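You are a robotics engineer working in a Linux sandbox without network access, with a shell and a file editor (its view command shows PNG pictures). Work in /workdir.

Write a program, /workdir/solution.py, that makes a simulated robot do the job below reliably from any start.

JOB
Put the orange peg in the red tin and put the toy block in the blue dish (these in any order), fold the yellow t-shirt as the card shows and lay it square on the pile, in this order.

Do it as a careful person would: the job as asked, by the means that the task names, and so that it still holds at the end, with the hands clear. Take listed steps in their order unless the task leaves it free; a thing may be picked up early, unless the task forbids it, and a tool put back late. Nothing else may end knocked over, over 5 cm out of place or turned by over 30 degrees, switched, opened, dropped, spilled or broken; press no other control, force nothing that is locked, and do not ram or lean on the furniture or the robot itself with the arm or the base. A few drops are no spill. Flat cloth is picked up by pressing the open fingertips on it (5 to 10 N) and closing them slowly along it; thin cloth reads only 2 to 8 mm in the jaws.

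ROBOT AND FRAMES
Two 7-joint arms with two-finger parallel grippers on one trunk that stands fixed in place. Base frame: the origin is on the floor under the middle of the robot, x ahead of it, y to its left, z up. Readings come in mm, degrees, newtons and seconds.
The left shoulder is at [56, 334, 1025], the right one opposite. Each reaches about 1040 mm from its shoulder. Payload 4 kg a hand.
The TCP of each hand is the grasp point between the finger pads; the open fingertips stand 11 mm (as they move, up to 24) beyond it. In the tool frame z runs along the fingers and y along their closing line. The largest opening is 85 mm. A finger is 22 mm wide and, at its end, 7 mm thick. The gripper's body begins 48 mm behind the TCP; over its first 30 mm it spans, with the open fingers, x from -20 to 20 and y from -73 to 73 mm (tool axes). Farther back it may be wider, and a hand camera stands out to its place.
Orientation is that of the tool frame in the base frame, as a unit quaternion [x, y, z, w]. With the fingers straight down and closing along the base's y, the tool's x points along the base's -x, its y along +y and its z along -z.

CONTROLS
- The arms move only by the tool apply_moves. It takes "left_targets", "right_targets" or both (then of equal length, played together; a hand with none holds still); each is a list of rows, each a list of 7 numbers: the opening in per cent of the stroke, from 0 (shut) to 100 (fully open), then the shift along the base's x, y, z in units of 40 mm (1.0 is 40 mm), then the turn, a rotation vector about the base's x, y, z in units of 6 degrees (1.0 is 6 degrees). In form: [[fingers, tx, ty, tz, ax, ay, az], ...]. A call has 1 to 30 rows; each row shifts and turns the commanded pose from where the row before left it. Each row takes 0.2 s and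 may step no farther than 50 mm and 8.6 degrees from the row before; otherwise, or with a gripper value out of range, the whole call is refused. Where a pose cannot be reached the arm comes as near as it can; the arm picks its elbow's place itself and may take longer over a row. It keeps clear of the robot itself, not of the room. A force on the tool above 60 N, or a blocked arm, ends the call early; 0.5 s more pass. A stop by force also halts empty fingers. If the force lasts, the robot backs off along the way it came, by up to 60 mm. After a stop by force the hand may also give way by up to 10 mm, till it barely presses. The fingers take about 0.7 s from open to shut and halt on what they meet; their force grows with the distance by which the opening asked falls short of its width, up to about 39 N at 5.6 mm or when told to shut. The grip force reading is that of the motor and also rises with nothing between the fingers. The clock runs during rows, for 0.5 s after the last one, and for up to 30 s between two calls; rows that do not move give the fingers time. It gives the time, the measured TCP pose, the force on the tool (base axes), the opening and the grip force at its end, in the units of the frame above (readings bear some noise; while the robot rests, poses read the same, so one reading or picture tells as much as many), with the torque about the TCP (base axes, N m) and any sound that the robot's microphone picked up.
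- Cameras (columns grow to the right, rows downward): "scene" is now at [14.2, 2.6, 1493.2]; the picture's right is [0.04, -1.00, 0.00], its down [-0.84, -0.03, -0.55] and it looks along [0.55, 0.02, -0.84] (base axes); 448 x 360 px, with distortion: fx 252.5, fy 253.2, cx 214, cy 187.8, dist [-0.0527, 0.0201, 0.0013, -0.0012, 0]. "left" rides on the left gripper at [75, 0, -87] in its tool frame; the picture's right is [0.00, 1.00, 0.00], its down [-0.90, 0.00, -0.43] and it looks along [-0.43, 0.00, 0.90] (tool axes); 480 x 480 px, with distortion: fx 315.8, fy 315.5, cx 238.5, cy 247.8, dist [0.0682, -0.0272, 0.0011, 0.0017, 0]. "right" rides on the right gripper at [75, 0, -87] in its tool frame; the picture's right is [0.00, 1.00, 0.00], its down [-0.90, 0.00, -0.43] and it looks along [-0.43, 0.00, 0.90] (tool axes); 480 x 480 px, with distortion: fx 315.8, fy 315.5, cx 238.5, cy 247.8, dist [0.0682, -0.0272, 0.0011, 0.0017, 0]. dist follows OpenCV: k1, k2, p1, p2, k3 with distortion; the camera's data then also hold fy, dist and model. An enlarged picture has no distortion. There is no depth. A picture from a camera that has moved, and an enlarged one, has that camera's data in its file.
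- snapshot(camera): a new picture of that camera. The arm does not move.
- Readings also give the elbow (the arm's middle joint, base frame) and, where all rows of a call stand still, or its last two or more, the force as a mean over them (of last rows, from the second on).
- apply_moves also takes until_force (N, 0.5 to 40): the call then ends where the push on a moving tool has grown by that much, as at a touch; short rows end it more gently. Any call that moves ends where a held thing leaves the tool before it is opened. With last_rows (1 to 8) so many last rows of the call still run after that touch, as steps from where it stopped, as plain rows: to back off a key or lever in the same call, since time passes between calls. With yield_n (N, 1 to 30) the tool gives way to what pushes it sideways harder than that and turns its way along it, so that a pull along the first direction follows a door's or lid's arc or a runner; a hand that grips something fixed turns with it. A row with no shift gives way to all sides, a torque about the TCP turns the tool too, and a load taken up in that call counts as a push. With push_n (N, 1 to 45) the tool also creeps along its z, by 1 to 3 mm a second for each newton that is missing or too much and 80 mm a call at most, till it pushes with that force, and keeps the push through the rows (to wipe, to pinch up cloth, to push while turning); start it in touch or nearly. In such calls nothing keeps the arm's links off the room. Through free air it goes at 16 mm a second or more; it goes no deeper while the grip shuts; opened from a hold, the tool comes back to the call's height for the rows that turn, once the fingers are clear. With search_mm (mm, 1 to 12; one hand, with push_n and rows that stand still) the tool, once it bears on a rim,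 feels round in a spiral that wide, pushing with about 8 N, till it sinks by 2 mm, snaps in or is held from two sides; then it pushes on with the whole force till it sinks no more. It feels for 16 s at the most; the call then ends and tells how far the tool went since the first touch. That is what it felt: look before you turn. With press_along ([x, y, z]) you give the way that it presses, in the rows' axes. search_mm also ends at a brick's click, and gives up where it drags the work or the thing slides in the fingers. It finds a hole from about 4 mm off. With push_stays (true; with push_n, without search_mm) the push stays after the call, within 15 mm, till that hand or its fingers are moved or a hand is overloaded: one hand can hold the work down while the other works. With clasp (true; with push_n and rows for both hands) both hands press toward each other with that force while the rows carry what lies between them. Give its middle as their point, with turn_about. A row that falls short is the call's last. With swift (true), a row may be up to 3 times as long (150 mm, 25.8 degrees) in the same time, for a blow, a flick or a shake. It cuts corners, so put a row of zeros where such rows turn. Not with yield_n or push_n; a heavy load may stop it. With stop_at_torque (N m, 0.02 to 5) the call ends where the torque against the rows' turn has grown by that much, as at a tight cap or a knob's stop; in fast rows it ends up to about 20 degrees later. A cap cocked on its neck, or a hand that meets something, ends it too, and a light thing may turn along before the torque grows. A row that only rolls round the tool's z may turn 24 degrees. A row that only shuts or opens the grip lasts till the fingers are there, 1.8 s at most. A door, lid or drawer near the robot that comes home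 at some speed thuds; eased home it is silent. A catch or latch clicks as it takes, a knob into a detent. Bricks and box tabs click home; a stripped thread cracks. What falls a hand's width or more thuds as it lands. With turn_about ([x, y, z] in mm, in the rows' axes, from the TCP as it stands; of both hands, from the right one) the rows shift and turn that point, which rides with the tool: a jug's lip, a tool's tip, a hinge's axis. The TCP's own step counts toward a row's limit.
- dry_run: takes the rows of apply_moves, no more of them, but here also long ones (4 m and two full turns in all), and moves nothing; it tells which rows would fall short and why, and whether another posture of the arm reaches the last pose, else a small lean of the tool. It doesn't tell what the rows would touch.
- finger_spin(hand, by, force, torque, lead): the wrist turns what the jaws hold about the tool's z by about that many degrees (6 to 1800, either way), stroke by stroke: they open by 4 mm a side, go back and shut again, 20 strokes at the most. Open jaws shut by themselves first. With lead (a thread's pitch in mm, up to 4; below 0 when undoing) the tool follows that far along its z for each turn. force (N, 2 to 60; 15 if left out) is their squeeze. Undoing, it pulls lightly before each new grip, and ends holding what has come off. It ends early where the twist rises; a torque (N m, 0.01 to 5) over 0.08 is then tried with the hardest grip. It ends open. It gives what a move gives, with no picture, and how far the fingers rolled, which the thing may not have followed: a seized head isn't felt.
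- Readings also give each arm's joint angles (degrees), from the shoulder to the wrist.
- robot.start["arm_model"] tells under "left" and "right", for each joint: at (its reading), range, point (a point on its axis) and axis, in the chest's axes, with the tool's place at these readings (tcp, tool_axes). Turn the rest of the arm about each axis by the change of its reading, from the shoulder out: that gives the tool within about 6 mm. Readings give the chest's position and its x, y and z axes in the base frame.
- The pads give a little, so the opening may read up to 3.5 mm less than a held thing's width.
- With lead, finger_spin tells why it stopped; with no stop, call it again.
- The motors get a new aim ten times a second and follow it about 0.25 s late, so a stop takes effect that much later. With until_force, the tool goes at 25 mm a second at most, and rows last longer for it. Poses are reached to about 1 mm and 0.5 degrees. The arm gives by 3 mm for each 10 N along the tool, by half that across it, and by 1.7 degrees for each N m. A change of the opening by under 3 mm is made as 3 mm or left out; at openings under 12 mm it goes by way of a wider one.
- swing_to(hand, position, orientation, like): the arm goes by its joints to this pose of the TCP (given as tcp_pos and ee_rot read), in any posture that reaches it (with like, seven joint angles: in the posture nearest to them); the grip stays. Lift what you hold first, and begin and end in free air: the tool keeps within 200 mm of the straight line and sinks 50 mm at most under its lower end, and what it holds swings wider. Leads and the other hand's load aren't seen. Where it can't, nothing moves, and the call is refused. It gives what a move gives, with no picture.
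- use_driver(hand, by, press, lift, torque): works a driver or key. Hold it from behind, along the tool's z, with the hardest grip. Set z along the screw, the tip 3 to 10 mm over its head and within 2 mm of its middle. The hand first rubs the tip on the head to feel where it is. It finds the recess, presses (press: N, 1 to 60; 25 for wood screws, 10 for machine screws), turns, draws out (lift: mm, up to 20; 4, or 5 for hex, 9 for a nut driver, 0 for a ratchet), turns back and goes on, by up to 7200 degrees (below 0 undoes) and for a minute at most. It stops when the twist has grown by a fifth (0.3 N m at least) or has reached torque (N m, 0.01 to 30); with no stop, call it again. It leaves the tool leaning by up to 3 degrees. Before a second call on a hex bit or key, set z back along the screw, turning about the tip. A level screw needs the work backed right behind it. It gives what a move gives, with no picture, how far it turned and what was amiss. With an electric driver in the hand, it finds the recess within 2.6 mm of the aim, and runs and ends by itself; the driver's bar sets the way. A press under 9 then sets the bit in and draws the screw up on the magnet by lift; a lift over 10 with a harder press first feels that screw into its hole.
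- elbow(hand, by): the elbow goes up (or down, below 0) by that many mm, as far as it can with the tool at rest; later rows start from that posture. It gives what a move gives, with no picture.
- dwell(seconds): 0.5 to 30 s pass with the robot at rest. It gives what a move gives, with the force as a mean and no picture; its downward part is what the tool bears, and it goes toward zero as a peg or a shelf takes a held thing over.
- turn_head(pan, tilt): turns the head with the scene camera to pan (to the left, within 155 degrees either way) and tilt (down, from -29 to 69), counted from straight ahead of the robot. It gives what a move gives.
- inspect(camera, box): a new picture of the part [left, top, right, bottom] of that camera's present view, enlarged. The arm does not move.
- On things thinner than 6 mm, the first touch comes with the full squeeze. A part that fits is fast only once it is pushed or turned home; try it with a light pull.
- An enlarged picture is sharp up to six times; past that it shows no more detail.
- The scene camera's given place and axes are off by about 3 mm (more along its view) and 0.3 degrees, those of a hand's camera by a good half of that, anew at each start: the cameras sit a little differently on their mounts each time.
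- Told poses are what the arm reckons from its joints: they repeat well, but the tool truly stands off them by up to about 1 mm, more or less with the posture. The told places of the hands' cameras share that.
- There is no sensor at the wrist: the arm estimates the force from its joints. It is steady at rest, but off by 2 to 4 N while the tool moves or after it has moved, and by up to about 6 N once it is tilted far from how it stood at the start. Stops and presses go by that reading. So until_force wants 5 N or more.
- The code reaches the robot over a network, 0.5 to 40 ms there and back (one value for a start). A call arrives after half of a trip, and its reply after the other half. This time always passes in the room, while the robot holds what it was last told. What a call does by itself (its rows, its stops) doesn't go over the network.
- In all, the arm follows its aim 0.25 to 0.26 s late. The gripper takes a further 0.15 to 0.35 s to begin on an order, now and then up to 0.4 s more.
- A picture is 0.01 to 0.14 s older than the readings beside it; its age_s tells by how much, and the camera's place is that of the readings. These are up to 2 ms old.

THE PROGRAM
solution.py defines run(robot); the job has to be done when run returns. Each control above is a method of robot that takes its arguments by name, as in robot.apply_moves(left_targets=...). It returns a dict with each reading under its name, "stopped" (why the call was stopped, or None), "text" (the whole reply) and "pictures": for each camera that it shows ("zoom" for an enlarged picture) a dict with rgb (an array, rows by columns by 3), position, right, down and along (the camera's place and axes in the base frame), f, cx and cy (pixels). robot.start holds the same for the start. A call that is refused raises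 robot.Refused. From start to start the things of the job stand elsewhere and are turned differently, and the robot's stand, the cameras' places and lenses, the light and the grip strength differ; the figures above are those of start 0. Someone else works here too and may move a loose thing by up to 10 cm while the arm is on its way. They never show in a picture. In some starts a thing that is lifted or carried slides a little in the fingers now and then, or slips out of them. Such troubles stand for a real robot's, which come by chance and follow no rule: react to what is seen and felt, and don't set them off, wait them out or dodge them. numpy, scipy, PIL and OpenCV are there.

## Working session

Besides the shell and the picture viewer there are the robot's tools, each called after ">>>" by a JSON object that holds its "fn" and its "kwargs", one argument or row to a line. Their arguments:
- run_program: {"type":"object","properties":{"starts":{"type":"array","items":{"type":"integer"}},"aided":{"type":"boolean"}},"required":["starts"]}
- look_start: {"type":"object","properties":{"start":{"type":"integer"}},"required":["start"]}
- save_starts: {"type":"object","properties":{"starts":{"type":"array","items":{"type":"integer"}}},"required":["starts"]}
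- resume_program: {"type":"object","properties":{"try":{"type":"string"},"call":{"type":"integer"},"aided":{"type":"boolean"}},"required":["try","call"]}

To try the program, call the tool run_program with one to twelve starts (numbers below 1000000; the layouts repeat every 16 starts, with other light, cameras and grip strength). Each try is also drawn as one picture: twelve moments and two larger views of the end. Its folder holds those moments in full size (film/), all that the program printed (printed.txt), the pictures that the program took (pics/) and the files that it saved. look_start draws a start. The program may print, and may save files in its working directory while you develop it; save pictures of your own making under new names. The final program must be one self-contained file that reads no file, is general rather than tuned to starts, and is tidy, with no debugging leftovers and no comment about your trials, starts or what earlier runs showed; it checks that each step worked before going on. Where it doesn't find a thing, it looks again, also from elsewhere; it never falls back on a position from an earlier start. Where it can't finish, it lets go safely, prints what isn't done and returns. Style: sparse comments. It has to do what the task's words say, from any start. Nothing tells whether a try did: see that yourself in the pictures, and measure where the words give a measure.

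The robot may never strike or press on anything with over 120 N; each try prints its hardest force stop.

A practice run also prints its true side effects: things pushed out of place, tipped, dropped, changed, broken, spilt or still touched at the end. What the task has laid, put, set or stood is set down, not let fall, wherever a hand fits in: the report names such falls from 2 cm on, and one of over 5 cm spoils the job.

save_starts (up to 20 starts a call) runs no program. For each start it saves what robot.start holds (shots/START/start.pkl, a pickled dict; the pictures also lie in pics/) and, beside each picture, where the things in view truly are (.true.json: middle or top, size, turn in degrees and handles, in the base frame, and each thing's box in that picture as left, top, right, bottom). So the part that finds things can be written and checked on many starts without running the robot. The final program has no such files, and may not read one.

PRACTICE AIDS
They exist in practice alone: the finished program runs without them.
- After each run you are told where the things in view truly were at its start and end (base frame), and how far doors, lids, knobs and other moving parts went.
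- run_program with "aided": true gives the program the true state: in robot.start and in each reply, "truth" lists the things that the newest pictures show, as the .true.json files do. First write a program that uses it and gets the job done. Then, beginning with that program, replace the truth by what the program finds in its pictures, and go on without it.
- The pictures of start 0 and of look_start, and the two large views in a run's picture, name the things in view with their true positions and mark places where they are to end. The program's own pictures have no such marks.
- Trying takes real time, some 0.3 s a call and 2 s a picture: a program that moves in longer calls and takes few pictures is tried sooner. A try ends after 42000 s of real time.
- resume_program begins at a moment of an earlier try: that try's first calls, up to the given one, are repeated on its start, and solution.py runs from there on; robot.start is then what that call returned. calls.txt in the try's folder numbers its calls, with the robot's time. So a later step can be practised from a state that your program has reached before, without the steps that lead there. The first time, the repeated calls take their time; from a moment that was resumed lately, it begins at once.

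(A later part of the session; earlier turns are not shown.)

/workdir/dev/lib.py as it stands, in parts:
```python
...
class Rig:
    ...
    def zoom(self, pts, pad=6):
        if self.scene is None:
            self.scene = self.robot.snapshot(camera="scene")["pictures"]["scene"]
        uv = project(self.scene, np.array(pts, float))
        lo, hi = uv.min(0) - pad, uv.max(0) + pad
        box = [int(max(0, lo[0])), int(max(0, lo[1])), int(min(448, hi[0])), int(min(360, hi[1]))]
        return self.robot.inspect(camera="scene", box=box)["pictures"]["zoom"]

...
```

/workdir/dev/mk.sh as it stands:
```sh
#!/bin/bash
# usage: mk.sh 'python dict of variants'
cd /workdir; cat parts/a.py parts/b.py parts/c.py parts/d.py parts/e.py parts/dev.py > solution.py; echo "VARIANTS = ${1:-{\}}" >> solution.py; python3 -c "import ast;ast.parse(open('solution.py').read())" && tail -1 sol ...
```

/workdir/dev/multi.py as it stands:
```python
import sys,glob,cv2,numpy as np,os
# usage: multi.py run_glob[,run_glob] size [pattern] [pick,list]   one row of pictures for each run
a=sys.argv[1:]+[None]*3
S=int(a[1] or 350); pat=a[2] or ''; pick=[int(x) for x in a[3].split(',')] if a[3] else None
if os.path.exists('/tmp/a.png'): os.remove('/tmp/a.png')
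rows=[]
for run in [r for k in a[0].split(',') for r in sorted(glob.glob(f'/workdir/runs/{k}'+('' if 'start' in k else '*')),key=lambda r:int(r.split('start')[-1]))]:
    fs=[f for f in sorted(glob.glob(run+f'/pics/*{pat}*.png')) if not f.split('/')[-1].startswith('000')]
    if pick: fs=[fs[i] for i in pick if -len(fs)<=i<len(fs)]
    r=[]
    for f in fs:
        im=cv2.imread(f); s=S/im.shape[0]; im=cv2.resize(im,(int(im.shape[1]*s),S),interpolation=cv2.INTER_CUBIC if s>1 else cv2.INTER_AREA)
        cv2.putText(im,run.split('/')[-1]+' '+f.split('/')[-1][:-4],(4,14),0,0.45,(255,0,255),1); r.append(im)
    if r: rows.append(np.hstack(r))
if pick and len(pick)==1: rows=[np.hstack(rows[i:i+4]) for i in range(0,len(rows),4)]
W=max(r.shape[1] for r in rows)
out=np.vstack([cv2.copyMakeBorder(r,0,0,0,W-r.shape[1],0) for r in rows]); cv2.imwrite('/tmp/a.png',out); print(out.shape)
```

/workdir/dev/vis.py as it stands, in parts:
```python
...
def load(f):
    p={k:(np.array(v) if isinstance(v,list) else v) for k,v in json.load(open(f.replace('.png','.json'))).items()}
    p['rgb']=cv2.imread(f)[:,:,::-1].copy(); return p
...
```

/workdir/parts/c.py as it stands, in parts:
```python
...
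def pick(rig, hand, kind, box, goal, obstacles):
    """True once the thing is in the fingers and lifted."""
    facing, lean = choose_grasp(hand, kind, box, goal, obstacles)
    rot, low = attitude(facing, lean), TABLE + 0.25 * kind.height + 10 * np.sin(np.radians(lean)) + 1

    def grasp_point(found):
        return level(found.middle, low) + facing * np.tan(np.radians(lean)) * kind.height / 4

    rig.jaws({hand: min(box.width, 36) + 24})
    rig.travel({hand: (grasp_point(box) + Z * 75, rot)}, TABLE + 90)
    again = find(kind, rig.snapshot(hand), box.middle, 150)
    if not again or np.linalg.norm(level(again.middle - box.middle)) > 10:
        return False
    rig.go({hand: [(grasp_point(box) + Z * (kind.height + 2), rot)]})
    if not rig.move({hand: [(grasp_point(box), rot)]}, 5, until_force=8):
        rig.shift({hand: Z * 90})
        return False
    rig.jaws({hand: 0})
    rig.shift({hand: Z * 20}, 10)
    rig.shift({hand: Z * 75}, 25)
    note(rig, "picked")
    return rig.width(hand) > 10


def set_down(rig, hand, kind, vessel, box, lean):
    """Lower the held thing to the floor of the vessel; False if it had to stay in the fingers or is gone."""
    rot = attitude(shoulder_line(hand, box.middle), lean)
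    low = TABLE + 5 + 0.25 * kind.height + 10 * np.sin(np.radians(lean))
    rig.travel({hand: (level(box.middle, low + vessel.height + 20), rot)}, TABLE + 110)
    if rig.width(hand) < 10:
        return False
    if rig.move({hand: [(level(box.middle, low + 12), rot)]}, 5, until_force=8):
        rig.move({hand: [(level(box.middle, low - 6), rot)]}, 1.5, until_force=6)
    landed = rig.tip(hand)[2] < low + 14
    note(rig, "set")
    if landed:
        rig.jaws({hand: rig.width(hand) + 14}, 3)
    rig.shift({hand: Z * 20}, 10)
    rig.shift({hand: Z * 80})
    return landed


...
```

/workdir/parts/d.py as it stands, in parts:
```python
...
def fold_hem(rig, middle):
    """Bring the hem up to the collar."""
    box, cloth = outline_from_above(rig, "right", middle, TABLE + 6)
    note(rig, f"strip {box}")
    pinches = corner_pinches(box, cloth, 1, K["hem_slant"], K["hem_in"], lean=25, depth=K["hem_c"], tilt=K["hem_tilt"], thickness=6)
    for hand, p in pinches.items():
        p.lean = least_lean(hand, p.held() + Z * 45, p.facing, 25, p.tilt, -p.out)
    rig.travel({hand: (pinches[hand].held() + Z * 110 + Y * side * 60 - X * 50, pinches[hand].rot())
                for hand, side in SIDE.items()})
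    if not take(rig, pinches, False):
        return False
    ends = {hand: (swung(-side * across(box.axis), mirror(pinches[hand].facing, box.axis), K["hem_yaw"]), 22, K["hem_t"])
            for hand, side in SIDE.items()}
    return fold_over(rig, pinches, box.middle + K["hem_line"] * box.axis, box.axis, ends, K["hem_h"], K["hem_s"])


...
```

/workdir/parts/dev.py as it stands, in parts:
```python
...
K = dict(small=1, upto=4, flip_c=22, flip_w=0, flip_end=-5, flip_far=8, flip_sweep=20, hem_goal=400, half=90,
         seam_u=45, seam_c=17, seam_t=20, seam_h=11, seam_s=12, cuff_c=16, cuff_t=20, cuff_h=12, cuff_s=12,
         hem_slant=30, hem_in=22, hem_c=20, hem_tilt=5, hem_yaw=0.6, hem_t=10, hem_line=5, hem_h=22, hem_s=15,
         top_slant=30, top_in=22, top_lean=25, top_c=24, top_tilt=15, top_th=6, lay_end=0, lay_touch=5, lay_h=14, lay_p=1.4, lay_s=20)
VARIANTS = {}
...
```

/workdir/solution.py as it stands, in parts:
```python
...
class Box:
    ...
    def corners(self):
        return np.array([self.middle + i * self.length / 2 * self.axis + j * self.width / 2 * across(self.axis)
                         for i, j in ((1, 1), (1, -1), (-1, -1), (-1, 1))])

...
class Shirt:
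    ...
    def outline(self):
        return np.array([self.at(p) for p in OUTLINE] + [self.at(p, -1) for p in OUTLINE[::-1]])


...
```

View /tmp/a.png

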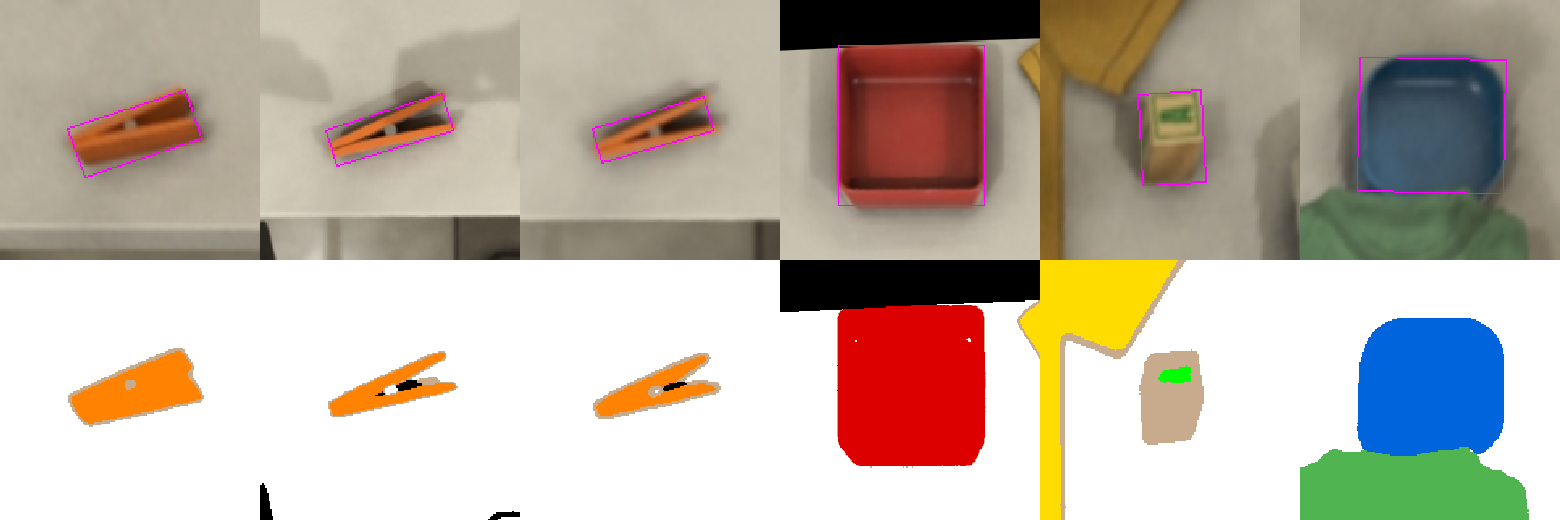

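```bash
cd /workdir; sed -i 's/rig.width(hand) > 10/rig.width(hand) > 5/; s/rig.width(hand) < 10/rig.width(hand) < 5/' parts/c.py; cat > dev/mock.py <<'E'
import sys,json,pickle,os
os.chdir('/tmp')
src=open('/workdir/solution.py').read()
def trial(start):
    G={'__name__':'m'}; exec(src,G); np,cv2,R=G['np'],G['cv2'],G['Rotation']
    S=pickle.load(open(f'/workdir/shots/{start}/start.pkl','rb'))
    T={t['name']:t for t in json.load(open(f'/workdir/shots/{start}/pics/000_scene.true.json'))['things'] if 'centre' in t}
    oc=np.array(T['yellow t-shirt']['own_corners'],float); hem=oc[:2].mean(0); edge=440 if start==3 else 390
    pile=np.array(T['folded green t-shirt']['centre'],float); lane=max(0,pile[1]+352)
    Sh,Bx=G['Shirt'],G['Box']; X=np.array([1.,0,0])
    st={'poly':Sh(hem,G['unit'](np.array(T['yellow t-shirt']['neck'])-hem),np.ones(2)).outline()}
    rect=lambda x,y,z,l,w: Bx(np.array([x,y,z],float),X,l,w).corners()
    def render(c,size):
        im=np.full(size[::-1]+(3,),90,np.uint8)
        def poly(P,col): cv2.fillPoly(im,[np.int32(G['project'](c,np.array(P,float))*16)],col,cv2.LINE_AA,4)
        for x in range(edge,1000,50):
            for y in range(-700,700,50): poly(rect(x+25,y+25,740,52,52),(190,185,175))
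        poly(rect(*T['red tin']['centre'],120,120),(170,60,55)); poly(rect(pile[0],pile[1],801,199,180),(90,125,100)); poly(st['poly'],(170,130,50))
        return dict(c,rgb=im)
    class M:
        start=S
        def __init__(s): s.n={k:v for k,v in S.items()}; s.n['stopped']=None; s.n['text']=''; s.reset()
        def reset(s): s.lo={h:999 for h in('left','right')}; s.hi={h:0 for h in s.lo}; s.near=999; s.low=999; s.cam=[999,-999]
        def cam_of(s,h):
            r=R.from_quat(s.n[h+'_ee_rot']); return dict(position=s.n[h+'_tcp_pos']+r.apply([75,0,-87]),right=r.apply([0,1,0]),down=r.apply([-.903,0,-.43]),along=r.apply([-.43,0,.903]),f=315.,cx=240.,cy=240.)
        def apply_moves(s,left_targets=None,right_targets=None,**k):
            rows={h:r for h,r in(('left',left_targets),('right',right_targets)) if r}
            assert len({len(r) for r in rows.values()})==1 and 1<=len(list(rows.values())[0])<=30
            n=s.n=dict(s.n)
            for i in range(len(list(rows.values())[0])):
                for h,r in rows.items():
                    r=np.array(r[i]); assert np.linalg.norm(r[1:4])*40<=50.01 and np.linalg.norm(r[4:])*6<=8.6 and 0<=r[0]<=100,r
                    n[h+'_tcp_pos']=np.array(n[h+'_tcp_pos'])+r[1:4]*40; q=R.from_rotvec(r[4:]*6,degrees=True)*R.from_quat(n[h+'_ee_rot']); n[h+'_ee_rot']=q.as_quat(); n[h+'_gripper_width']=max(3,r[0]*.85)
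                    d=G['stretch'](h,n[h+'_tcp_pos']+q.apply([0,0,24]),q); s.lo[h]=min(s.lo[h],d); s.hi[h]=max(s.hi[h],d)
                    b=G['bearing'](q.apply(X))*G['SIDE'][h]; s.cam=[min(s.cam[0],b),max(s.cam[1],b)]
                P=[n[h+'_tcp_pos']+R.from_quat(n[h+'_ee_rot']).apply([[0,0,-z] for z in range(60,320,20)]+[[75,0,-87]]) for h in s.lo]
                s.near=min(s.near,np.linalg.norm(P[0][:,None]-P[1][None],axis=-1).min())
            return n
        def swing_to(s,hand,position,orientation,like): s.n=dict(s.n); s.n[hand+'_tcp_pos']=np.array(position); s.n[hand+'_ee_rot']=orientation; return s.n
        def turn_head(s,pan,tilt): return s.n
        def dwell(s,seconds): return s.n
        def snapshot(s,camera):
            c={k:v for k,v in S['pictures']['scene'].items() if k not in('dist','fy')} if camera=='scene' else s.cam_of(camera)
            return {'pictures':{camera:render(c,(448,360) if camera=='scene' else (480,480))}}
        def inspect(s,camera,box):
            c={k:v for k,v in S['pictures']['scene'].items() if k not in('dist','fy')}; k=min(448/(box[2]-box[0]),358/(box[3]-box[1]))
            c.update(f=c['f']*k,cx=(c['cx']-(box[0]+box[2])/2)*k+224,cy=(c['cy']-(box[1]+box[3])/2)*k+179); return {'pictures':{'zoom':render(c,(448,358))}}
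    m=M(); sides=[0]
    def note(rig,tag):
        w=tag.split()[0]
        if w in('pile','flip','drawn','side','hem','top') : print(f"  {w:6}",'L %3d-%3d R %3d-%3d near %3d cam %d..%d'%(m.lo['left'],m.hi['left'],m.lo['right'],m.hi['right'],m.near,*m.cam),tag[:0]); m.reset()
        if w=='flip': st['poly']=Sh(np.array([edge+315,lane,743.]),-X,np.ones(2)).outline()
        if w=='drawn': st['poly']=Sh(np.array([edge+400,lane,743.]),-X,np.ones(2)).outline()
        if w=='side':
            sides[0]+=1
            if sides[0]==2: st['poly']=rect(edge+201,lane,746,398,180)
        if w=='hem': st['poly']=rect(edge+101,lane,750,198,180)
        if w=='top': st['poly']=rect(pile[0],pile[1],811,198,180)
    G['note']=note; G['K']['small']=0; print('start',start); G['run'](m)
for a in sys.argv[1:]: trial(int(a))
E
dev/mk.sh '{}'; python3 dev/mock.py 0 3 9
```

```text
VARIANTS = {}
start 0
  pile   L 519-519 R 327-549 near 771 cam -179..180 
  flip   L 285-697 R 327-707 near 130 cam -95..0 
  drawn  L 377-619 R 404-654 near 130 cam -90..0 
  side   L 503-722 R 510-674 near 196 cam -35..14 
  side   L 999-  0 R 488-731 near 435 cam -14..14 
  hem    L 344-699 R 400-714 near  44 cam -112..0 
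  top    L 343-680 R 376-598 near  48 cam -126..0 
start 3
  pile   L 587-587 R 364-585 near 479 cam -180..0 
  flip   L 350-718 R 370-719 near 131 cam -97..0 
  drawn  L 421-677 R 425-686 near 131 cam -90..0 
  side   L 503-728 R 516-706 near 196 cam -35..14 
  side   L 999-  0 R 497-730 near 495 cam -14..14 
  hem    L 404-717 R 420-716 near  54 cam -112..0 
  top    L 398-727 R 400-623 near  48 cam -126..0 
start 9
  pile   L 591-591 R 326-560 near 824 cam -180..180 
  flip   L 329-707 R 307-702 near 130 cam -95..0 
  drawn  L 396-633 R 388-633 near 130 cam -90..0 
  side   L 501-722 R 513-654 near 196 cam -35..14 
  side   L 999-  0 R 501-722 near 512 cam -14..14 
  hem    L 366-710 R 366-710 near  42 cam -112..0 
  top    L 360-725 R 360-584 near  48 cam -126..0 
```

```bash
cd /workdir; python3 - <<'E'
s=open('parts/d.py').read()
s=s.replace('lean=25, depth=K["hem_c"]','lean=K["hem_lean"], depth=K["hem_c"]').replace('p.facing, 25, p.tilt, -p.out)','p.facing, p.lean, p.tilt, -p.out)').replace('K["hem_yaw"]), 22,','K["hem_yaw"]), K["hem_lean"],')
open('parts/d.py','w').write(s)
s=open('parts/dev.py').read()
s=s.replace('top_lean=25','top_lean=34').replace('hem_slant=30,','hem_slant=30, hem_lean=34,')
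open('parts/dev.py','w').write(s)
E
dev/mk.sh '{}'; python3 dev/mock.py 0 3 | grep -E "hem|top"
```

```text
VARIANTS = {}
  hem    L 355-668 R 389-690 near  94 cam -114..0 
  top    L 362-633 R 362-563 near  91 cam -129..0 
  hem    L 409-717 R 419-716 near  96 cam -114..0 
  top    L 393-702 R 392-593 near  91 cam -129..0 
```

>>> {"fn": "run_program", "kwargs": {
  "starts": [0,1,3,9]
}}

```text
start 0: the program crashed; ended at 100 s after 71 calls; force stops 0; side effects: kt tee is still touched; picture: runs/013_start0/film.png
truly, at the start (base frame, mm): orange peg middle [529.0, 347.0, 748.0], turned -12.0 degrees; red tin top [655.0, 435.0, 744.0], turned -90.0 degrees; toy block middle [752.0, -197.0, 756.0], turned -147.0 degrees; blue dish top [695.0, -320.0, 744.0], turned -90.0 degrees; yellow t-shirt middle [640.0, 113.0, 742.0], its own corners (two of the hem, then the upper outer ends) [[443.0, 274.0, 742.0], [427.0, -27.0, 742.0], [729.0, -122.0, 743.0], [753.0, 337.0, 743.0]], the middle of its top edge [820.0, 103.0, 742.0], 100% lying open; red tin middle [655.0, 435.0, 760.0], turned -90.0 degrees; folded green t-shirt middle [531.0, -280.0, 791.0], turned -90.0 degrees; folded cream t-shirt middle [532.0, -275.0, 770.0], turned -89.0 degrees; folded blue t-shirt middle [527.0, -281.0, 750.0], turned -91.0 degrees
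truly, at the end (base frame, mm): orange peg middle [656.0, 433.0, 752.0], turned 12.0 degrees; red tin top [655.0, 435.0, 744.0], turned -90.0 degrees; toy block middle [707.0, -320.0, 760.0], turned -179.0 degrees; blue dish top [695.0, -320.0, 744.0], turned -90.0 degrees; yellow t-shirt middle [463.0, 490.0, 805.0], its own corners (two of the hem, then the upper outer ends) [[342.0, 537.0, 656.0], [437.0, 299.0, 742.0], [670.0, 447.0, 764.0], [376.0, 599.0, 953.0]], the middle of its top edge [496.0, 570.0, 854.0], 48% lying open; red tin middle [655.0, 435.0, 760.0], turned -90.0 degrees; folded green t-shirt middle [531.0, -280.0, 791.0], turned -90.0 degrees; folded cream t-shirt middle [532.0, -275.0, 770.0], turned -89.0 degrees; folded blue t-shirt middle [527.0, -281.0, 750.0], turned -91.0 degrees; blue dish middle [695.0, -320.0, 750.0], turned -90.0 degrees
Traceback (most recent call last):
  File "solution.py", line 887, in run
    draw_out(rig, middle, edge + K["hem_goal"])
    ~~~~~~~~^^^^^^^^^^^^^^^^^^^^^^^^^^^^^^^^^^^
  File "solution.py", line 701, in draw_out
    spots[hand] = np.array([body[np.abs(body[:, 1] - y) < 12, 0].max() - 25, y, TABLE + 12])
                            ~~~~~~~~~~~~~~~~~~~~~~~~~~~~~~~~~~~~~~~~^^
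ValueError: zero-size array to reduction operation maximum which has no identity

start 1: the program ran to its end; ended at 270 s after 175 calls; force stops 0; side effects: none; picture: runs/013_start1/film.png
truly, at the start (base frame, mm): orange peg middle [466.0, 226.0, 748.0], turned 7.0 degrees; red tin top [501.0, 402.0, 744.0], turned -116.0 degrees; toy block middle [700.0, -307.0, 756.0], turned -131.0 degrees; blue dish top [695.0, -420.0, 744.0], turned -90.0 degrees; yellow t-shirt middle [625.0, -10.0, 742.0], its own corners (two of the hem, then the upper outer ends) [[420.0, 141.0, 742.0], [420.0, -161.0, 743.0], [726.0, -240.0, 743.0], [726.0, 220.0, 743.0]], the middle of its top edge [805.0, -10.0, 742.0], 100% lying open; folded green t-shirt middle [531.0, -380.0, 791.0], turned -90.0 degrees; folded cream t-shirt middle [532.0, -375.0, 770.0], turned -89.0 degrees; folded blue t-shirt middle [527.0, -381.0, 750.0], turned -91.0 degrees; red tin middle [501.0, 402.0, 760.0], turned -116.0 degrees; blue dish middle [695.0, -420.0, 750.0], turned -90.0 degrees
truly, at the end (base frame, mm): orange peg middle [501.0, 403.0, 752.0], turned 13.0 degrees; red tin top [501.0, 402.0, 744.0], turned -116.0 degrees; toy block middle [700.0, -419.0, 760.0], turned -97.0 degrees; blue dish top [695.0, -420.0, 744.0], turned -90.0 degrees; yellow t-shirt middle [512.0, -383.0, 816.0], its own corners (two of the hem, then the upper outer ends) [[609.0, -347.0, 810.0], [592.0, -451.0, 809.0], [482.0, -386.0, 806.0], [481.0, -394.0, 811.0]], the middle of its top edge [605.0, -388.0, 805.0], 29% lying open; folded green t-shirt middle [531.0, -380.0, 791.0], turned -90.0 degrees; red tin middle [501.0, 402.0, 760.0], turned -116.0 degrees; folded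 cream t-shirt middle [532.0, -375.0, 770.0], turned -89.0 degrees; folded blue t-shirt middle [527.0, -381.0, 750.0], turned -91.0 degrees; blue dish middle [695.0, -420.0, 750.0], turned -90.0 degrees

start 3: the program ran to its end; ended at 281 s after 175 calls; force stops 0; side effects: none; picture: runs/013_start3/film.png
truly, at the start (base frame, mm): orange peg middle [500.0, 358.0, 748.0], turned 108.0 degrees; red tin top [705.0, 385.0, 744.0], turned -90.0 degrees; toy block middle [663.0, -162.0, 756.0], turned 6.0 degrees; blue dish top [745.0, -370.0, 744.0], turned -90.0 degrees; yellow t-shirt middle [688.0, 54.0, 742.0], its own corners (two of the hem, then the upper outer ends) [[482.0, 203.0, 742.0], [484.0, -98.0, 743.0], [790.0, -176.0, 743.0], [787.0, 285.0, 743.0]], the middle of its top edge [868.0, 55.0, 742.0], 100% lying open; red tin middle [705.0, 385.0, 760.0], turned -90.0 degrees; folded green t-shirt middle [580.0, -330.0, 791.0], turned -90.0 degrees; folded cream t-shirt middle [582.0, -325.0, 770.0], turned -89.0 degrees; folded blue t-shirt middle [577.0, -331.0, 750.0], turned -91.0 degrees; blue dish middle [745.0, -370.0, 750.0], turned -90.0 degrees
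truly, at the end (base frame, mm): orange peg middle [708.0, 386.0, 752.0], turned -176.0 degrees; red tin top [705.0, 385.0, 744.0], turned -90.0 degrees; toy block middle [743.0, -371.0, 760.0], turned 87.0 degrees; blue dish top [745.0, -370.0, 744.0], turned -90.0 degrees; yellow t-shirt middle [574.0, -335.0, 816.0], its own corners (two of the hem, then the upper outer ends) [[664.0, -314.0, 810.0], [670.0, -379.0, 813.0], [558.0, -316.0, 814.0], [541.0, -335.0, 823.0]], the middle of its top edge [655.0, -343.0, 807.0], 29% lying open; folded green t-shirt middle [581.0, -330.0, 791.0], turned -90.0 degrees; folded cream t-shirt middle [582.0, -325.0, 770.0], turned -89.0 degrees; folded blue t-shirt middle [577.0, -331.0, 750.0], turned -91.0 degrees; red tin middle [705.0, 385.0, 760.0], turned -90.0 degrees; blue dish middle [745.0, -370.0, 750.0], turned -90.0 degrees

start 9: the program ran to its end; ended at 263 s after 170 calls; force stops 0; side effects: none; picture: runs/013_start9/film.png
truly, at the start (base frame, mm): orange peg middle [451.0, 206.0, 748.0], turned -103.0 degrees; red tin top [655.0, 285.0, 744.0], turned -90.0 degrees; toy block middle [728.0, -354.0, 756.0], turned 131.0 degrees; blue dish top [695.0, -470.0, 744.0], turned -90.0 degrees; yellow t-shirt middle [626.0, -39.0, 742.0], its own corners (two of the hem, then the upper outer ends) [[418.0, 107.0, 742.0], [424.0, -194.0, 742.0], [732.0, -267.0, 743.0], [722.0, 193.0, 743.0]], the middle of its top edge [806.0, -35.0, 742.0], 100% lying open; red tin middle [655.0, 285.0, 760.0], turned -90.0 degrees; folded green t-shirt middle [530.0, -430.0, 791.0], turned -90.0 degrees; folded cream t-shirt middle [532.0, -425.0, 770.0], turned -89.0 degrees; folded blue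 t-shirt middle [527.0, -431.0, 750.0], turned -91.0 degrees
truly, at the end (base frame, mm): orange peg middle [660.0, 285.0, 752.0], turned 175.0 degrees; red tin top [655.0, 285.0, 744.0], turned -90.0 degrees; toy block middle [700.0, -471.0, 760.0], turned 78.0 degrees; blue dish top [695.0, -470.0, 744.0], turned -90.0 degrees; yellow t-shirt middle [502.0, -396.0, 809.0], its own corners (two of the hem, then the upper outer ends) [[590.0, -354.0, 815.0], [527.0, -339.0, 794.0], [579.0, -556.0, 754.0], [479.0, -403.0, 825.0]], the middle of its top edge [589.0, -359.0, 818.0], 34% lying open; folded green t-shirt middle [531.0, -431.0, 791.0], turned -90.0 degrees; folded cream t-shirt middle [533.0, -426.0, 770.0], turned -89.0 degrees; folded blue t-shirt middle [527.0, -432.0, 750.0], turned -92.0 degrees; blue dish middle [695.0, -470.0, 750.0], turned -90.0 degrees; red tin middle [655.0, 285.0, 760.0], turned -90.0 degrees
```

```bash
cd /workdir; cut -c1-200 runs/013_start1/log.txt; echo; tail -8 runs/013_start0/log.txt | cut -c1-220; echo; grep -E "^!!|^side|^hem|^top|^flip|^shut" runs/013_start9/log.txt runs/013_start3/log.txt | cut -c10-220; python3 dev/multi.py 013_start1,013_start3,013_start9 300 zoom -8,-7,-6,-5,-4,-2,-1
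```

```text
picked t=29.2 rt=26  | l [469, 223, 841] F[0, 0, 0] w18.5
!!  q[[-8, 40, 1, 105, -1, 33, 1]] t=38.2 rt=38 STOP stopped in row 12 (left hand): the force on the tool changed by as much as was asked; the commanded  | l [504, 403, 749] F[0, 0, 3] w18.5
set t=38.2 rt=38 STOP stopped in row 12 (left hand): the force on the tool changed by as much as was asked; the commanded  | l [504, 403, 749] F[0, 0, 3] w18.5
picked t=60.1 rt=61  | r [701, -307, 844] F[0, 1, 1] w32.0
!!  q[[-8, 60, 0, 57, 0, 61, 0]] t=70.0 rt=75 STOP stopped in row 13 (right hand): the force on the tool changed by as much as was asked; the commanded | r [701, -419, 753] F[-1, 1, 2] w32.0
set t=70.0 rt=75 STOP stopped in row 13 (right hand): the force on the tool changed by as much as was asked; the commanded | r [701, -419, 753] F[-1, 1, 2] w32.0
pile Box(middle=array([ 528.75, -380.25,  786.97]), axis=array([1., 0., 0.]), length=191.0, width=174.0) t=79.8 rt=85  | r [434, -448, 938] F[1, 1, 1] w46.0
shirt Shirt(hem=array([422.08, -12.63, 743.  ]), axis=array([1., 0., 0.]), scale=array([1., 1.]), match=np.float64(0.9751304644068322), face_up=np.True_) edge 396.0 lane 0 t=81.8 rt=88 
offset 0.5 t=87.4 rt=93  | l [771, 124, 788] F[0, 1, 1] w29.2 | r [772, -150, 788] F[-2, 1, 1] w30.0
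offset -1.5 t=87.4 rt=93  | l [771, 124, 788] F[0, 1, 1] w29.2 | r [772, -150, 788] F[-2, 1, 1] w30.0
down t=90.1 rt=108  | l [771, 124, 744] F[0, -1, 6] w29.5 | r [770, -148, 745] F[0, 0, 9] w30.0
shut t=91.4 rt=128  | l [760, 118, 745] F[0, 0, 7] w3.2 | r [759, -142, 746] F[1, 1, 9] w2.0
hang t=95.7 rt=195  | l [734, 130, 1080] F[0, -1, 2] w2.8 | r [735, -129, 1080] F[-1, 2, 2] w2.0
low t=100.1 rt=272  | l [391, 129, 751] F[0, -1, 2] w2.8 | r [392, -129, 751] F[0, 1, 0] w2.0
flip True t=103.8 rt=317  | l [424, 129, 861] F[-1, 0, 1] w14.0 | r [423, -129, 860] F[1, 0, -1] w12.8
press t=113.4 rt=360  | l [701, 126, 747] F[-1, 0, 3] w20.0 | r [689, -103, 746] F[0, 2, 4] w20.0
drawn t=115.3 rt=393  | l [771, 129, 745] F[-2, 0, 6] w20.5 | r [772, -105, 746] F[-1, 2, 6] w20.0
shirt Shirt(hem=array([791.34,  12.13, 743.  ]), axis=array([-1.  , -0.07,  0.  ]), scale=array([0.96, 0.95]), match=np.float64(0.962557225551795), face_up=np.False_) t=120.1 rt=405 
offset -3.5 t=125.1 rt=409  | l [749, 149, 788] F[0, 0, 2] w24.8
down t=127.5 rt=423  | l [750, 144, 745] F[0, 0, 7] w25.2
shut t=128.8 rt=434  | l [751, 133, 746] F[-2, 2, 9] w2.0
over t=132.2 rt=470  | l [751, 47, 754] F[2, 0, 2] w2.0
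offset -0.5 t=143.4 rt=498  | l [559, 179, 784] F[1, 0, 2] w24.0
down t=146.1 rt=517  | l [558, 180, 742] F[-2, 2, 7] w24.5
shut t=147.4 rt=534  | l [553, 170, 742] F[1, 2, 8] w2.0
over t=152.2 rt=598  | l [562, -9, 752] F[0, 0, 1] w1.5
side True t=158.8 rt=629 
offset -5.5 t=163.8 rt=634  | r [767, -128, 787] F[1, 1, 1] w25.2
down t=166.4 rt=656  | r [768, -123, 746] F[-2, 2, 6] w25.2
shut t=167.7 rt=677  | r [767, -113, 746] F[0, 1, 7] w2.0
over t=171.5 rt=718  | r [751, -27, 754] F[0, 1, 1] w2.0
offset 3.5 t=183.7 rt=752  | r [572, -170, 784] F[-1, 2, 1] w24.0
down t=186.3 rt=766  | r [574, -174, 743] F[-1, 1, 9] w24.0
shut t=188.2 rt=789  | r [568, -163, 743] F[0, 1, 9] w2.0
over t=192.4 rt=839  | r [556, -4, 757] F[0, 2, 0] w2.0
side True t=198.8 rt=866 
strip Box(middle=array([601.91,   0.92, 746.  ]), axis=array([1.  , 0.06, 0.  ]), length=384.2646789550781, width=190.16624450683594) t=202.9 rt=871  | r [596, -90, 918] F[0, 2, 2] w13.2
down t=212.3 rt=897  | l [786, 58, 748] F[-2, 0, 4] w28.0 | r [797, -40, 747] F[-2, 2, 4] w28.5
shut t=214.1 rt=919  | l [775, 49, 749] F[-1, -1, 7] w4.0 | r [784, -34, 748] F[-1, 0, 7] w2.0
over t=220.5 rt=1010  | l [437, 29, 768] F[0, -1, 1] w4.0 | r [437, -55, 768] F[-1, 3, 2] w2.0
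hem True t=223.0 rt=1046  | l [414, 36, 819] F[0, 1, 0] w14.8 | r [415, -63, 819] F[-2, 2, 2] w13.2
bundle Box(middle=array([513.95,   2.04, 750.  ]), axis=array([1.  , 0.05, 0.  ]), length=195.9696044921875, width=204.90696716308594) t=230.8 rt=1054  | r [506, -90, 918] F[0, 0, 5] w13.2
down t=240.3 rt=1087  | l [424, 40, 751] F[-1, 0, 8] w32.0 | r [427, -65, 751] F[-1, 2, 5] w32.0
shut t=241.7 rt=1109  | l [437, 33, 749] F[-2, -1, 7] w4.5 | r [441, -56, 749] F[-2, 1, 8] w4.5
hang t=250.2 rt=1269  | l [438, -347, 985] F[-2, 0, 2] w4.5 | r [439, -433, 985] F[-2, 3, 3] w4.5
laid t=254.0 rt=1379  | l [603, -348, 813] F[-2, -2, 7] w4.5 | r [603, -434, 810] F[-5, 2, 10] w4.5
top True t=257.6 rt=1470  | l [617, -337, 857] F[0, -1, 1] w15.2 | r [617, -442, 857] F[-1, 2, 1] w15.2
end Box(middle=array([ 525.02, -377.78,  796.97]), axis=array([ 0.99, -0.11,  0.  ]), length=209.37820434570312, width=214.89974975585938) t=266.4 rt=1478  | r [529, -470, 917] F[-1, 2, 2] w15.2

set t=72.7 rt=76  | r [704, -321, 750] F[0, -1, 5] w31.9
pile Box(middle=array([ 528.75, -281.5 ,  787.85]), axis=array([1., 0., 0.]), length=191.0, width=175.0) t=82.5 rt=86  | r [439, -344, 938] F[1, 0, 3] w45.6
shirt Shirt(hem=array([442.85, 126.49, 743.  ]), axis=array([ 1.  , -0.05,  0.  ]), scale=array([1., 1.]), match=np.float64(0.9741155834277643), face_up=np.True_) edge 402.0 lane 68.0 t=85.0 rt=89 
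offset -8.5 t=91.1 rt=94  | l [798, 245, 788] F[-1, 0, 0] w28.9 | r [785, -28, 788] F[0, -1, 2] w29.6
offset -2.5 t=91.1 rt=95  | l [798, 245, 788] F[-1, 0, 0] w28.9 | r [785, -28, 788] F[0, -1, 2] w29.6
down t=93.8 rt=109  | l [792, 242, 745] F[-4, 1, 7] w29.3 | r [782, -26, 745] F[-1, -1, 5] w30.0
shut t=95.1 rt=131  | l [780, 236, 746] F[2, 2, 10] w2.3 | r [771, -19, 745] F[1, -3, 6] w0.0
flip False t=95.8 rt=141  | l [777, 235, 750] F[-1, 0, -2] w2.3 | r [769, -19, 750] F[1, -1, 2] w0.0

start9/log.txt:!!  q[[7, 54, 7, 71, -6, 54, 4]] t=44.0 rt=44 STOP stopped in row 12 (left hand): the force on the tool changed by as much as was asked; the commanded  | l [658, 285, 750] F[0, -1, 2] w18.5
start9/log.txt:!!  q[[-14, 62, -5, 53, 5, 64, -2]] t=75.4 rt=80 STOP stopped in row 12 (right hand): the force on the tool changed by as much as was asked; the commanded | r [700, -471, 754] F[1, -1, 1] w31.8
start9/log.txt:shut t=96.6 rt=140  | l [758, 90, 745] F[1, 0, 7] w2.8 | r [759, -178, 745] F[3, -1, 8] w2.1
start9/log.txt:flip True t=109.2 rt=342  | l [416, 110, 861] F[0, 0, 1] w13.6 | r [416, -158, 860] F[0, -2, -1] w12.9
start9/log.txt:shut t=135.1 rt=453  | l [748, 115, 745] F[-1, 1, 9] w2.1
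start9/log.txt:shut t=153.6 rt=548  | l [567, 151, 742] F[2, 2, 8] w1.8
start9/log.txt:side True t=165.2 rt=644 
start9/log.txt:shut t=174.1 rt=686  | r [766, -144, 745] F[0, -3, 5] w2.1
start9/log.txt:shut t=192.2 rt=799  | r [554, -197, 742] F[2, -2, 6] w0.0
start9/log.txt:side False t=192.9 rt=809  | r [552, -197, 749] F[1, -2, -1] w0.0
start9/log.txt:shut t=206.7 rt=865  | l [783, 31, 749] F[1, 0, 6] w2.4 | r [787, -54, 748] F[3, -4, 7] w1.8
start9/log.txt:hem True t=215.4 rt=978  | l [410, -10, 819] F[0, -1, 2] w13.3 | r [430, -105, 818] F[1, -1, -2] w12.9
start9/log.txt:shut t=234.1 rt=1046  | l [441, -3, 750] F[-1, 0, 6] w3.5 | r [492, -158, 747] F[0, -4, 5] w2.8
start9/log.txt:top True t=251.2 rt=1390  | l [599, -338, 859] F[0, 0, 1] w14.3 | r [603, -515, 859] F[1, -2, -2] w13.6
start3/log.txt:!!  q[[-8, 61, -7, 56, 7, 61, -3]] t=40.5 rt=41 STOP stopped in row 13 (left hand): the force on the tool changed by as much as was asked; the commanded  | l [708, 384, 749] F[0, 0, 0] w18.8
start3/log.txt:!!  q[[-3, 66, 0, 40, 0, 72, 0]] t=75.0 rt=78 STOP stopped in row 6 (right hand): the force on the tool changed by as much as was asked; the commanded  | r [746, -370, 762] F[3, 2, 2] w32.1
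start3/log.txt:shut t=97.2 rt=132  | l [820, 185, 745] F[1, 2, 6] w2.0 | r [819, -82, 746] F[5, 1, 7] w2.0
start3/log.txt:flip True t=111.0 rt=334  | l [469, 151, 861] F[0, 0, -1] w12.7 | r [468, -115, 861] F[2, -1, 0] w12.7
start3/log.txt:shut t=137.7 rt=458  | l [811, 136, 746] F[-1, 3, 6] w2.0
start3/log.txt:shut t=156.1 rt=572  | l [609, 171, 743] F[0, 1, 6] w3.2
start3/log.txt:side True t=166.7 rt=651 
start3/log.txt:shut t=175.8 rt=690  | r [806, -124, 747] F[2, -4, 6] w2.0
start3/log.txt:shut t=196.2 rt=794  | r [602, -153, 742] F[2, 1, 7] w2.0
start3/log.txt:side True t=207.1 rt=880 
start3/log.txt:shut t=221.2 rt=924  | l [836, 43, 750] F[-1, -1, 6] w2.8 | r [834, -46, 750] F[2, -1, 5] w3.2
start3/log.txt:hem True t=231.6 rt=1075  | l [471, 64, 818] F[-1, 2, 0] w14.0 | r [464, -39, 819] F[0, 2, 1] w14.0
start3/log.txt:shut t=252.6 rt=1155  | l [496, 48, 749] F[1, -3, 6] w4.3 | r [484, -26, 750] F[0, 0, 7] w4.3
start3/log.txt:top True t=268.6 rt=1556  | l [663, -295, 857] F[-1, 1, 1] w15.3 | r [664, -386, 856] F[1, 0, 0] w15.3
(900, 2625, 3)
```

View /tmp/a.png

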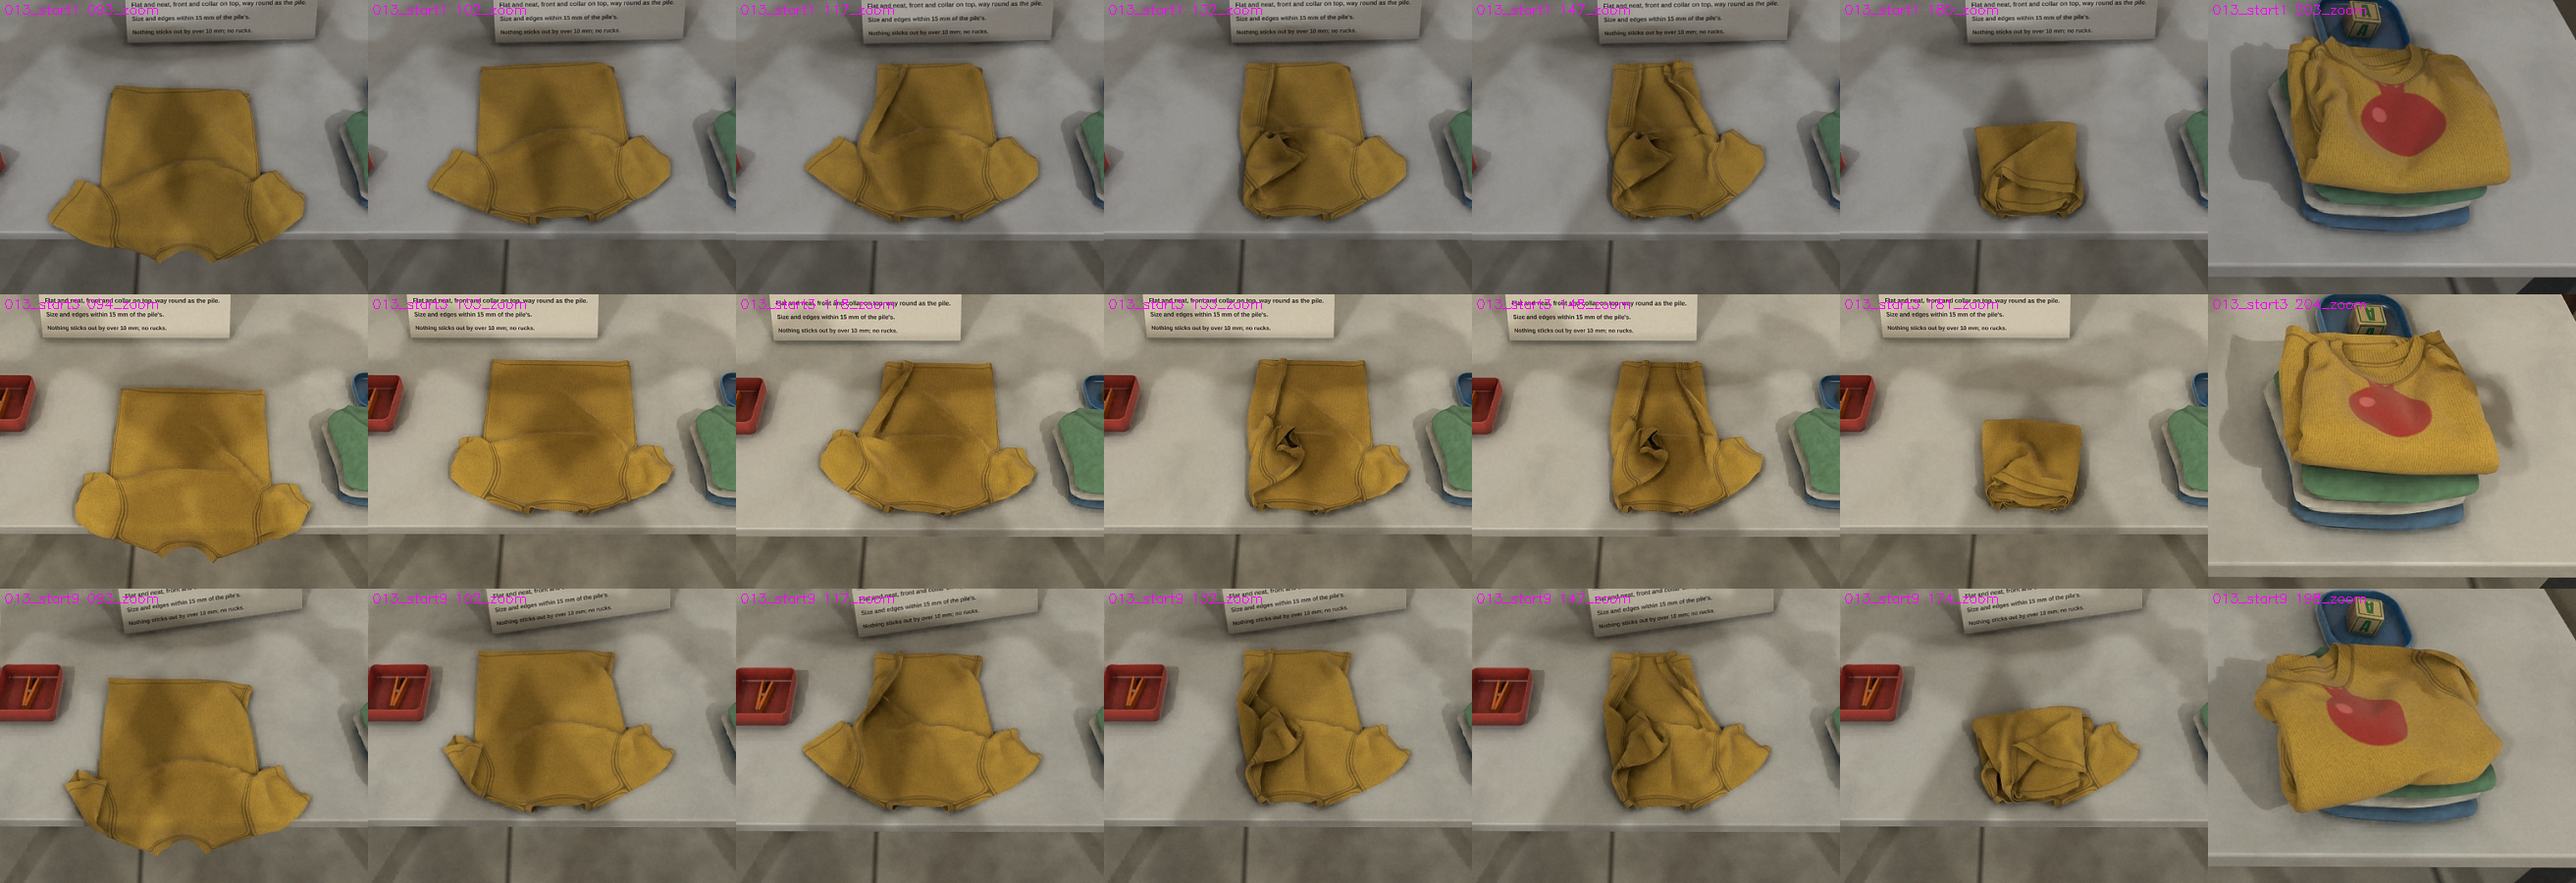

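```bash
cd /workdir; ls runs/013_start1/pics/*.png | xargs -n1 basename | tr '\n' ' '; python3 - <<'E'
import cv2,numpy as np
d='/workdir/runs/013_start%d/pics/'
import glob
ims=[]
for s in (1,3):
    z=sorted(glob.glob(d%s+'*zoom.png'))
    for f in (z[-8],z[-7]):
        im=cv2.imread(f)[70:330,40:400]; im=cv2.resize(im,None,fx=2.2,fy=2.2,interpolation=cv2.INTER_CUBIC); ims.append(cv2.convertScaleAbs(im,alpha=1.5))
cv2.imwrite('/tmp/a.png',np.vstack([np.hstack(ims[:2]),np.hstack(ims[2:])]))
E
```

```text
000_left.png 000_right.png 000_scene.png 002_scene.png 009_zoom.png 010_zoom.png 011_zoom.png 013_left.png 017_left.png 025_left.png 035_left.png 036_left.png 039_zoom.png 040_zoom.png 042_right.png 046_right.png 055_right.png 065_right.png 066_right.png 068_right.png 070_right.png 073_zoom.png 074_zoom.png 078_left.png 079_right.png 093_zoom.png 102_zoom.png 105_left.png 112_left.png 117_zoom.png 121_left.png 128_left.png 132_zoom.png 136_right.png 142_right.png 147_zoom.png 151_right.png 157_right.png 162_zoom.png 164_right.png 175_left.png 176_right.png 180_zoom.png 182_right.png 191_left.png 192_right.png 196_scene.png 198_left.png 199_right.png 203_zoom.png 206_right.png 
```

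View /tmp/a.png

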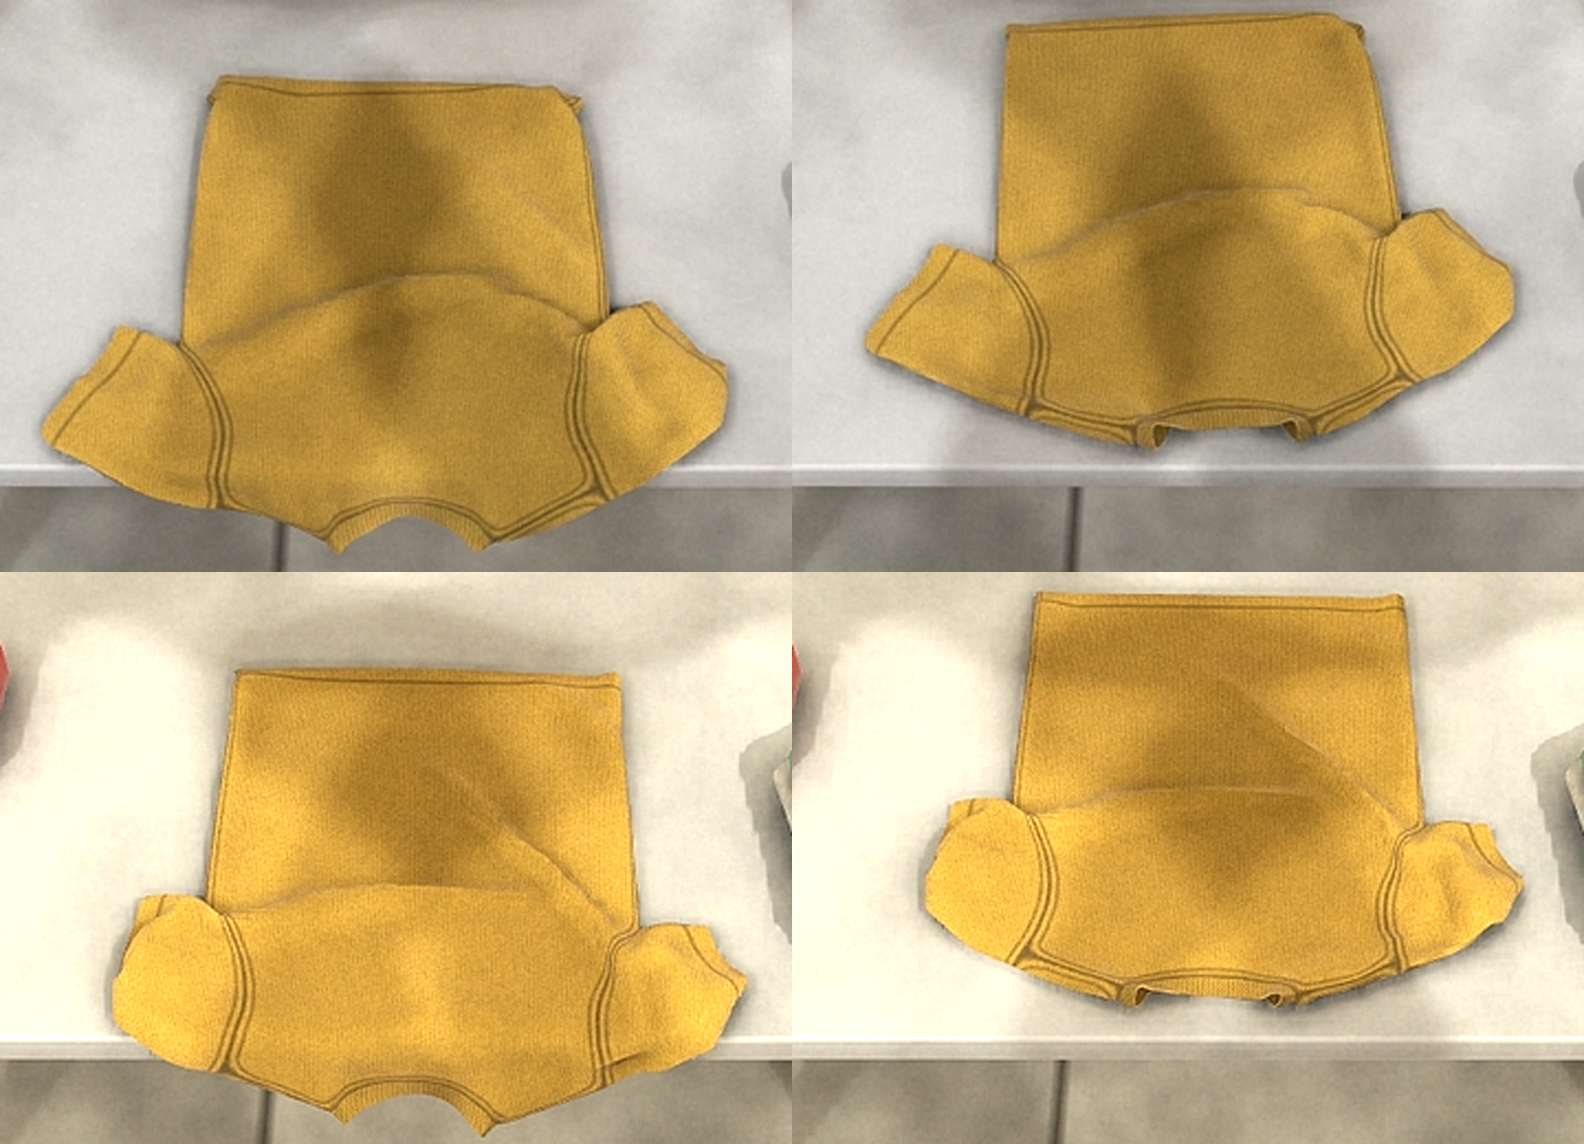

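```bash
cd /workdir; python3 - <<'E'
import cv2,numpy as np,glob
d='/workdir/runs/013_start%d/pics/'
rows=[]
for s in (1,3):
    fs=sorted(glob.glob(d%s+'*.png')); z=[i for i,f in enumerate(fs) if 'zoom' in f]
    pick=[z[-6]-1,z[-5]-1,z[-3]+1,z[-2]-1,z[-2]+1]
    rows.append(np.hstack([cv2.resize(cv2.convertScaleAbs(cv2.imread(fs[i]),alpha=1.25),(400,400)) for i in pick]))
cv2.imwrite('/tmp/a.png',np.vstack(rows))
E
```

```text
(no output)
```

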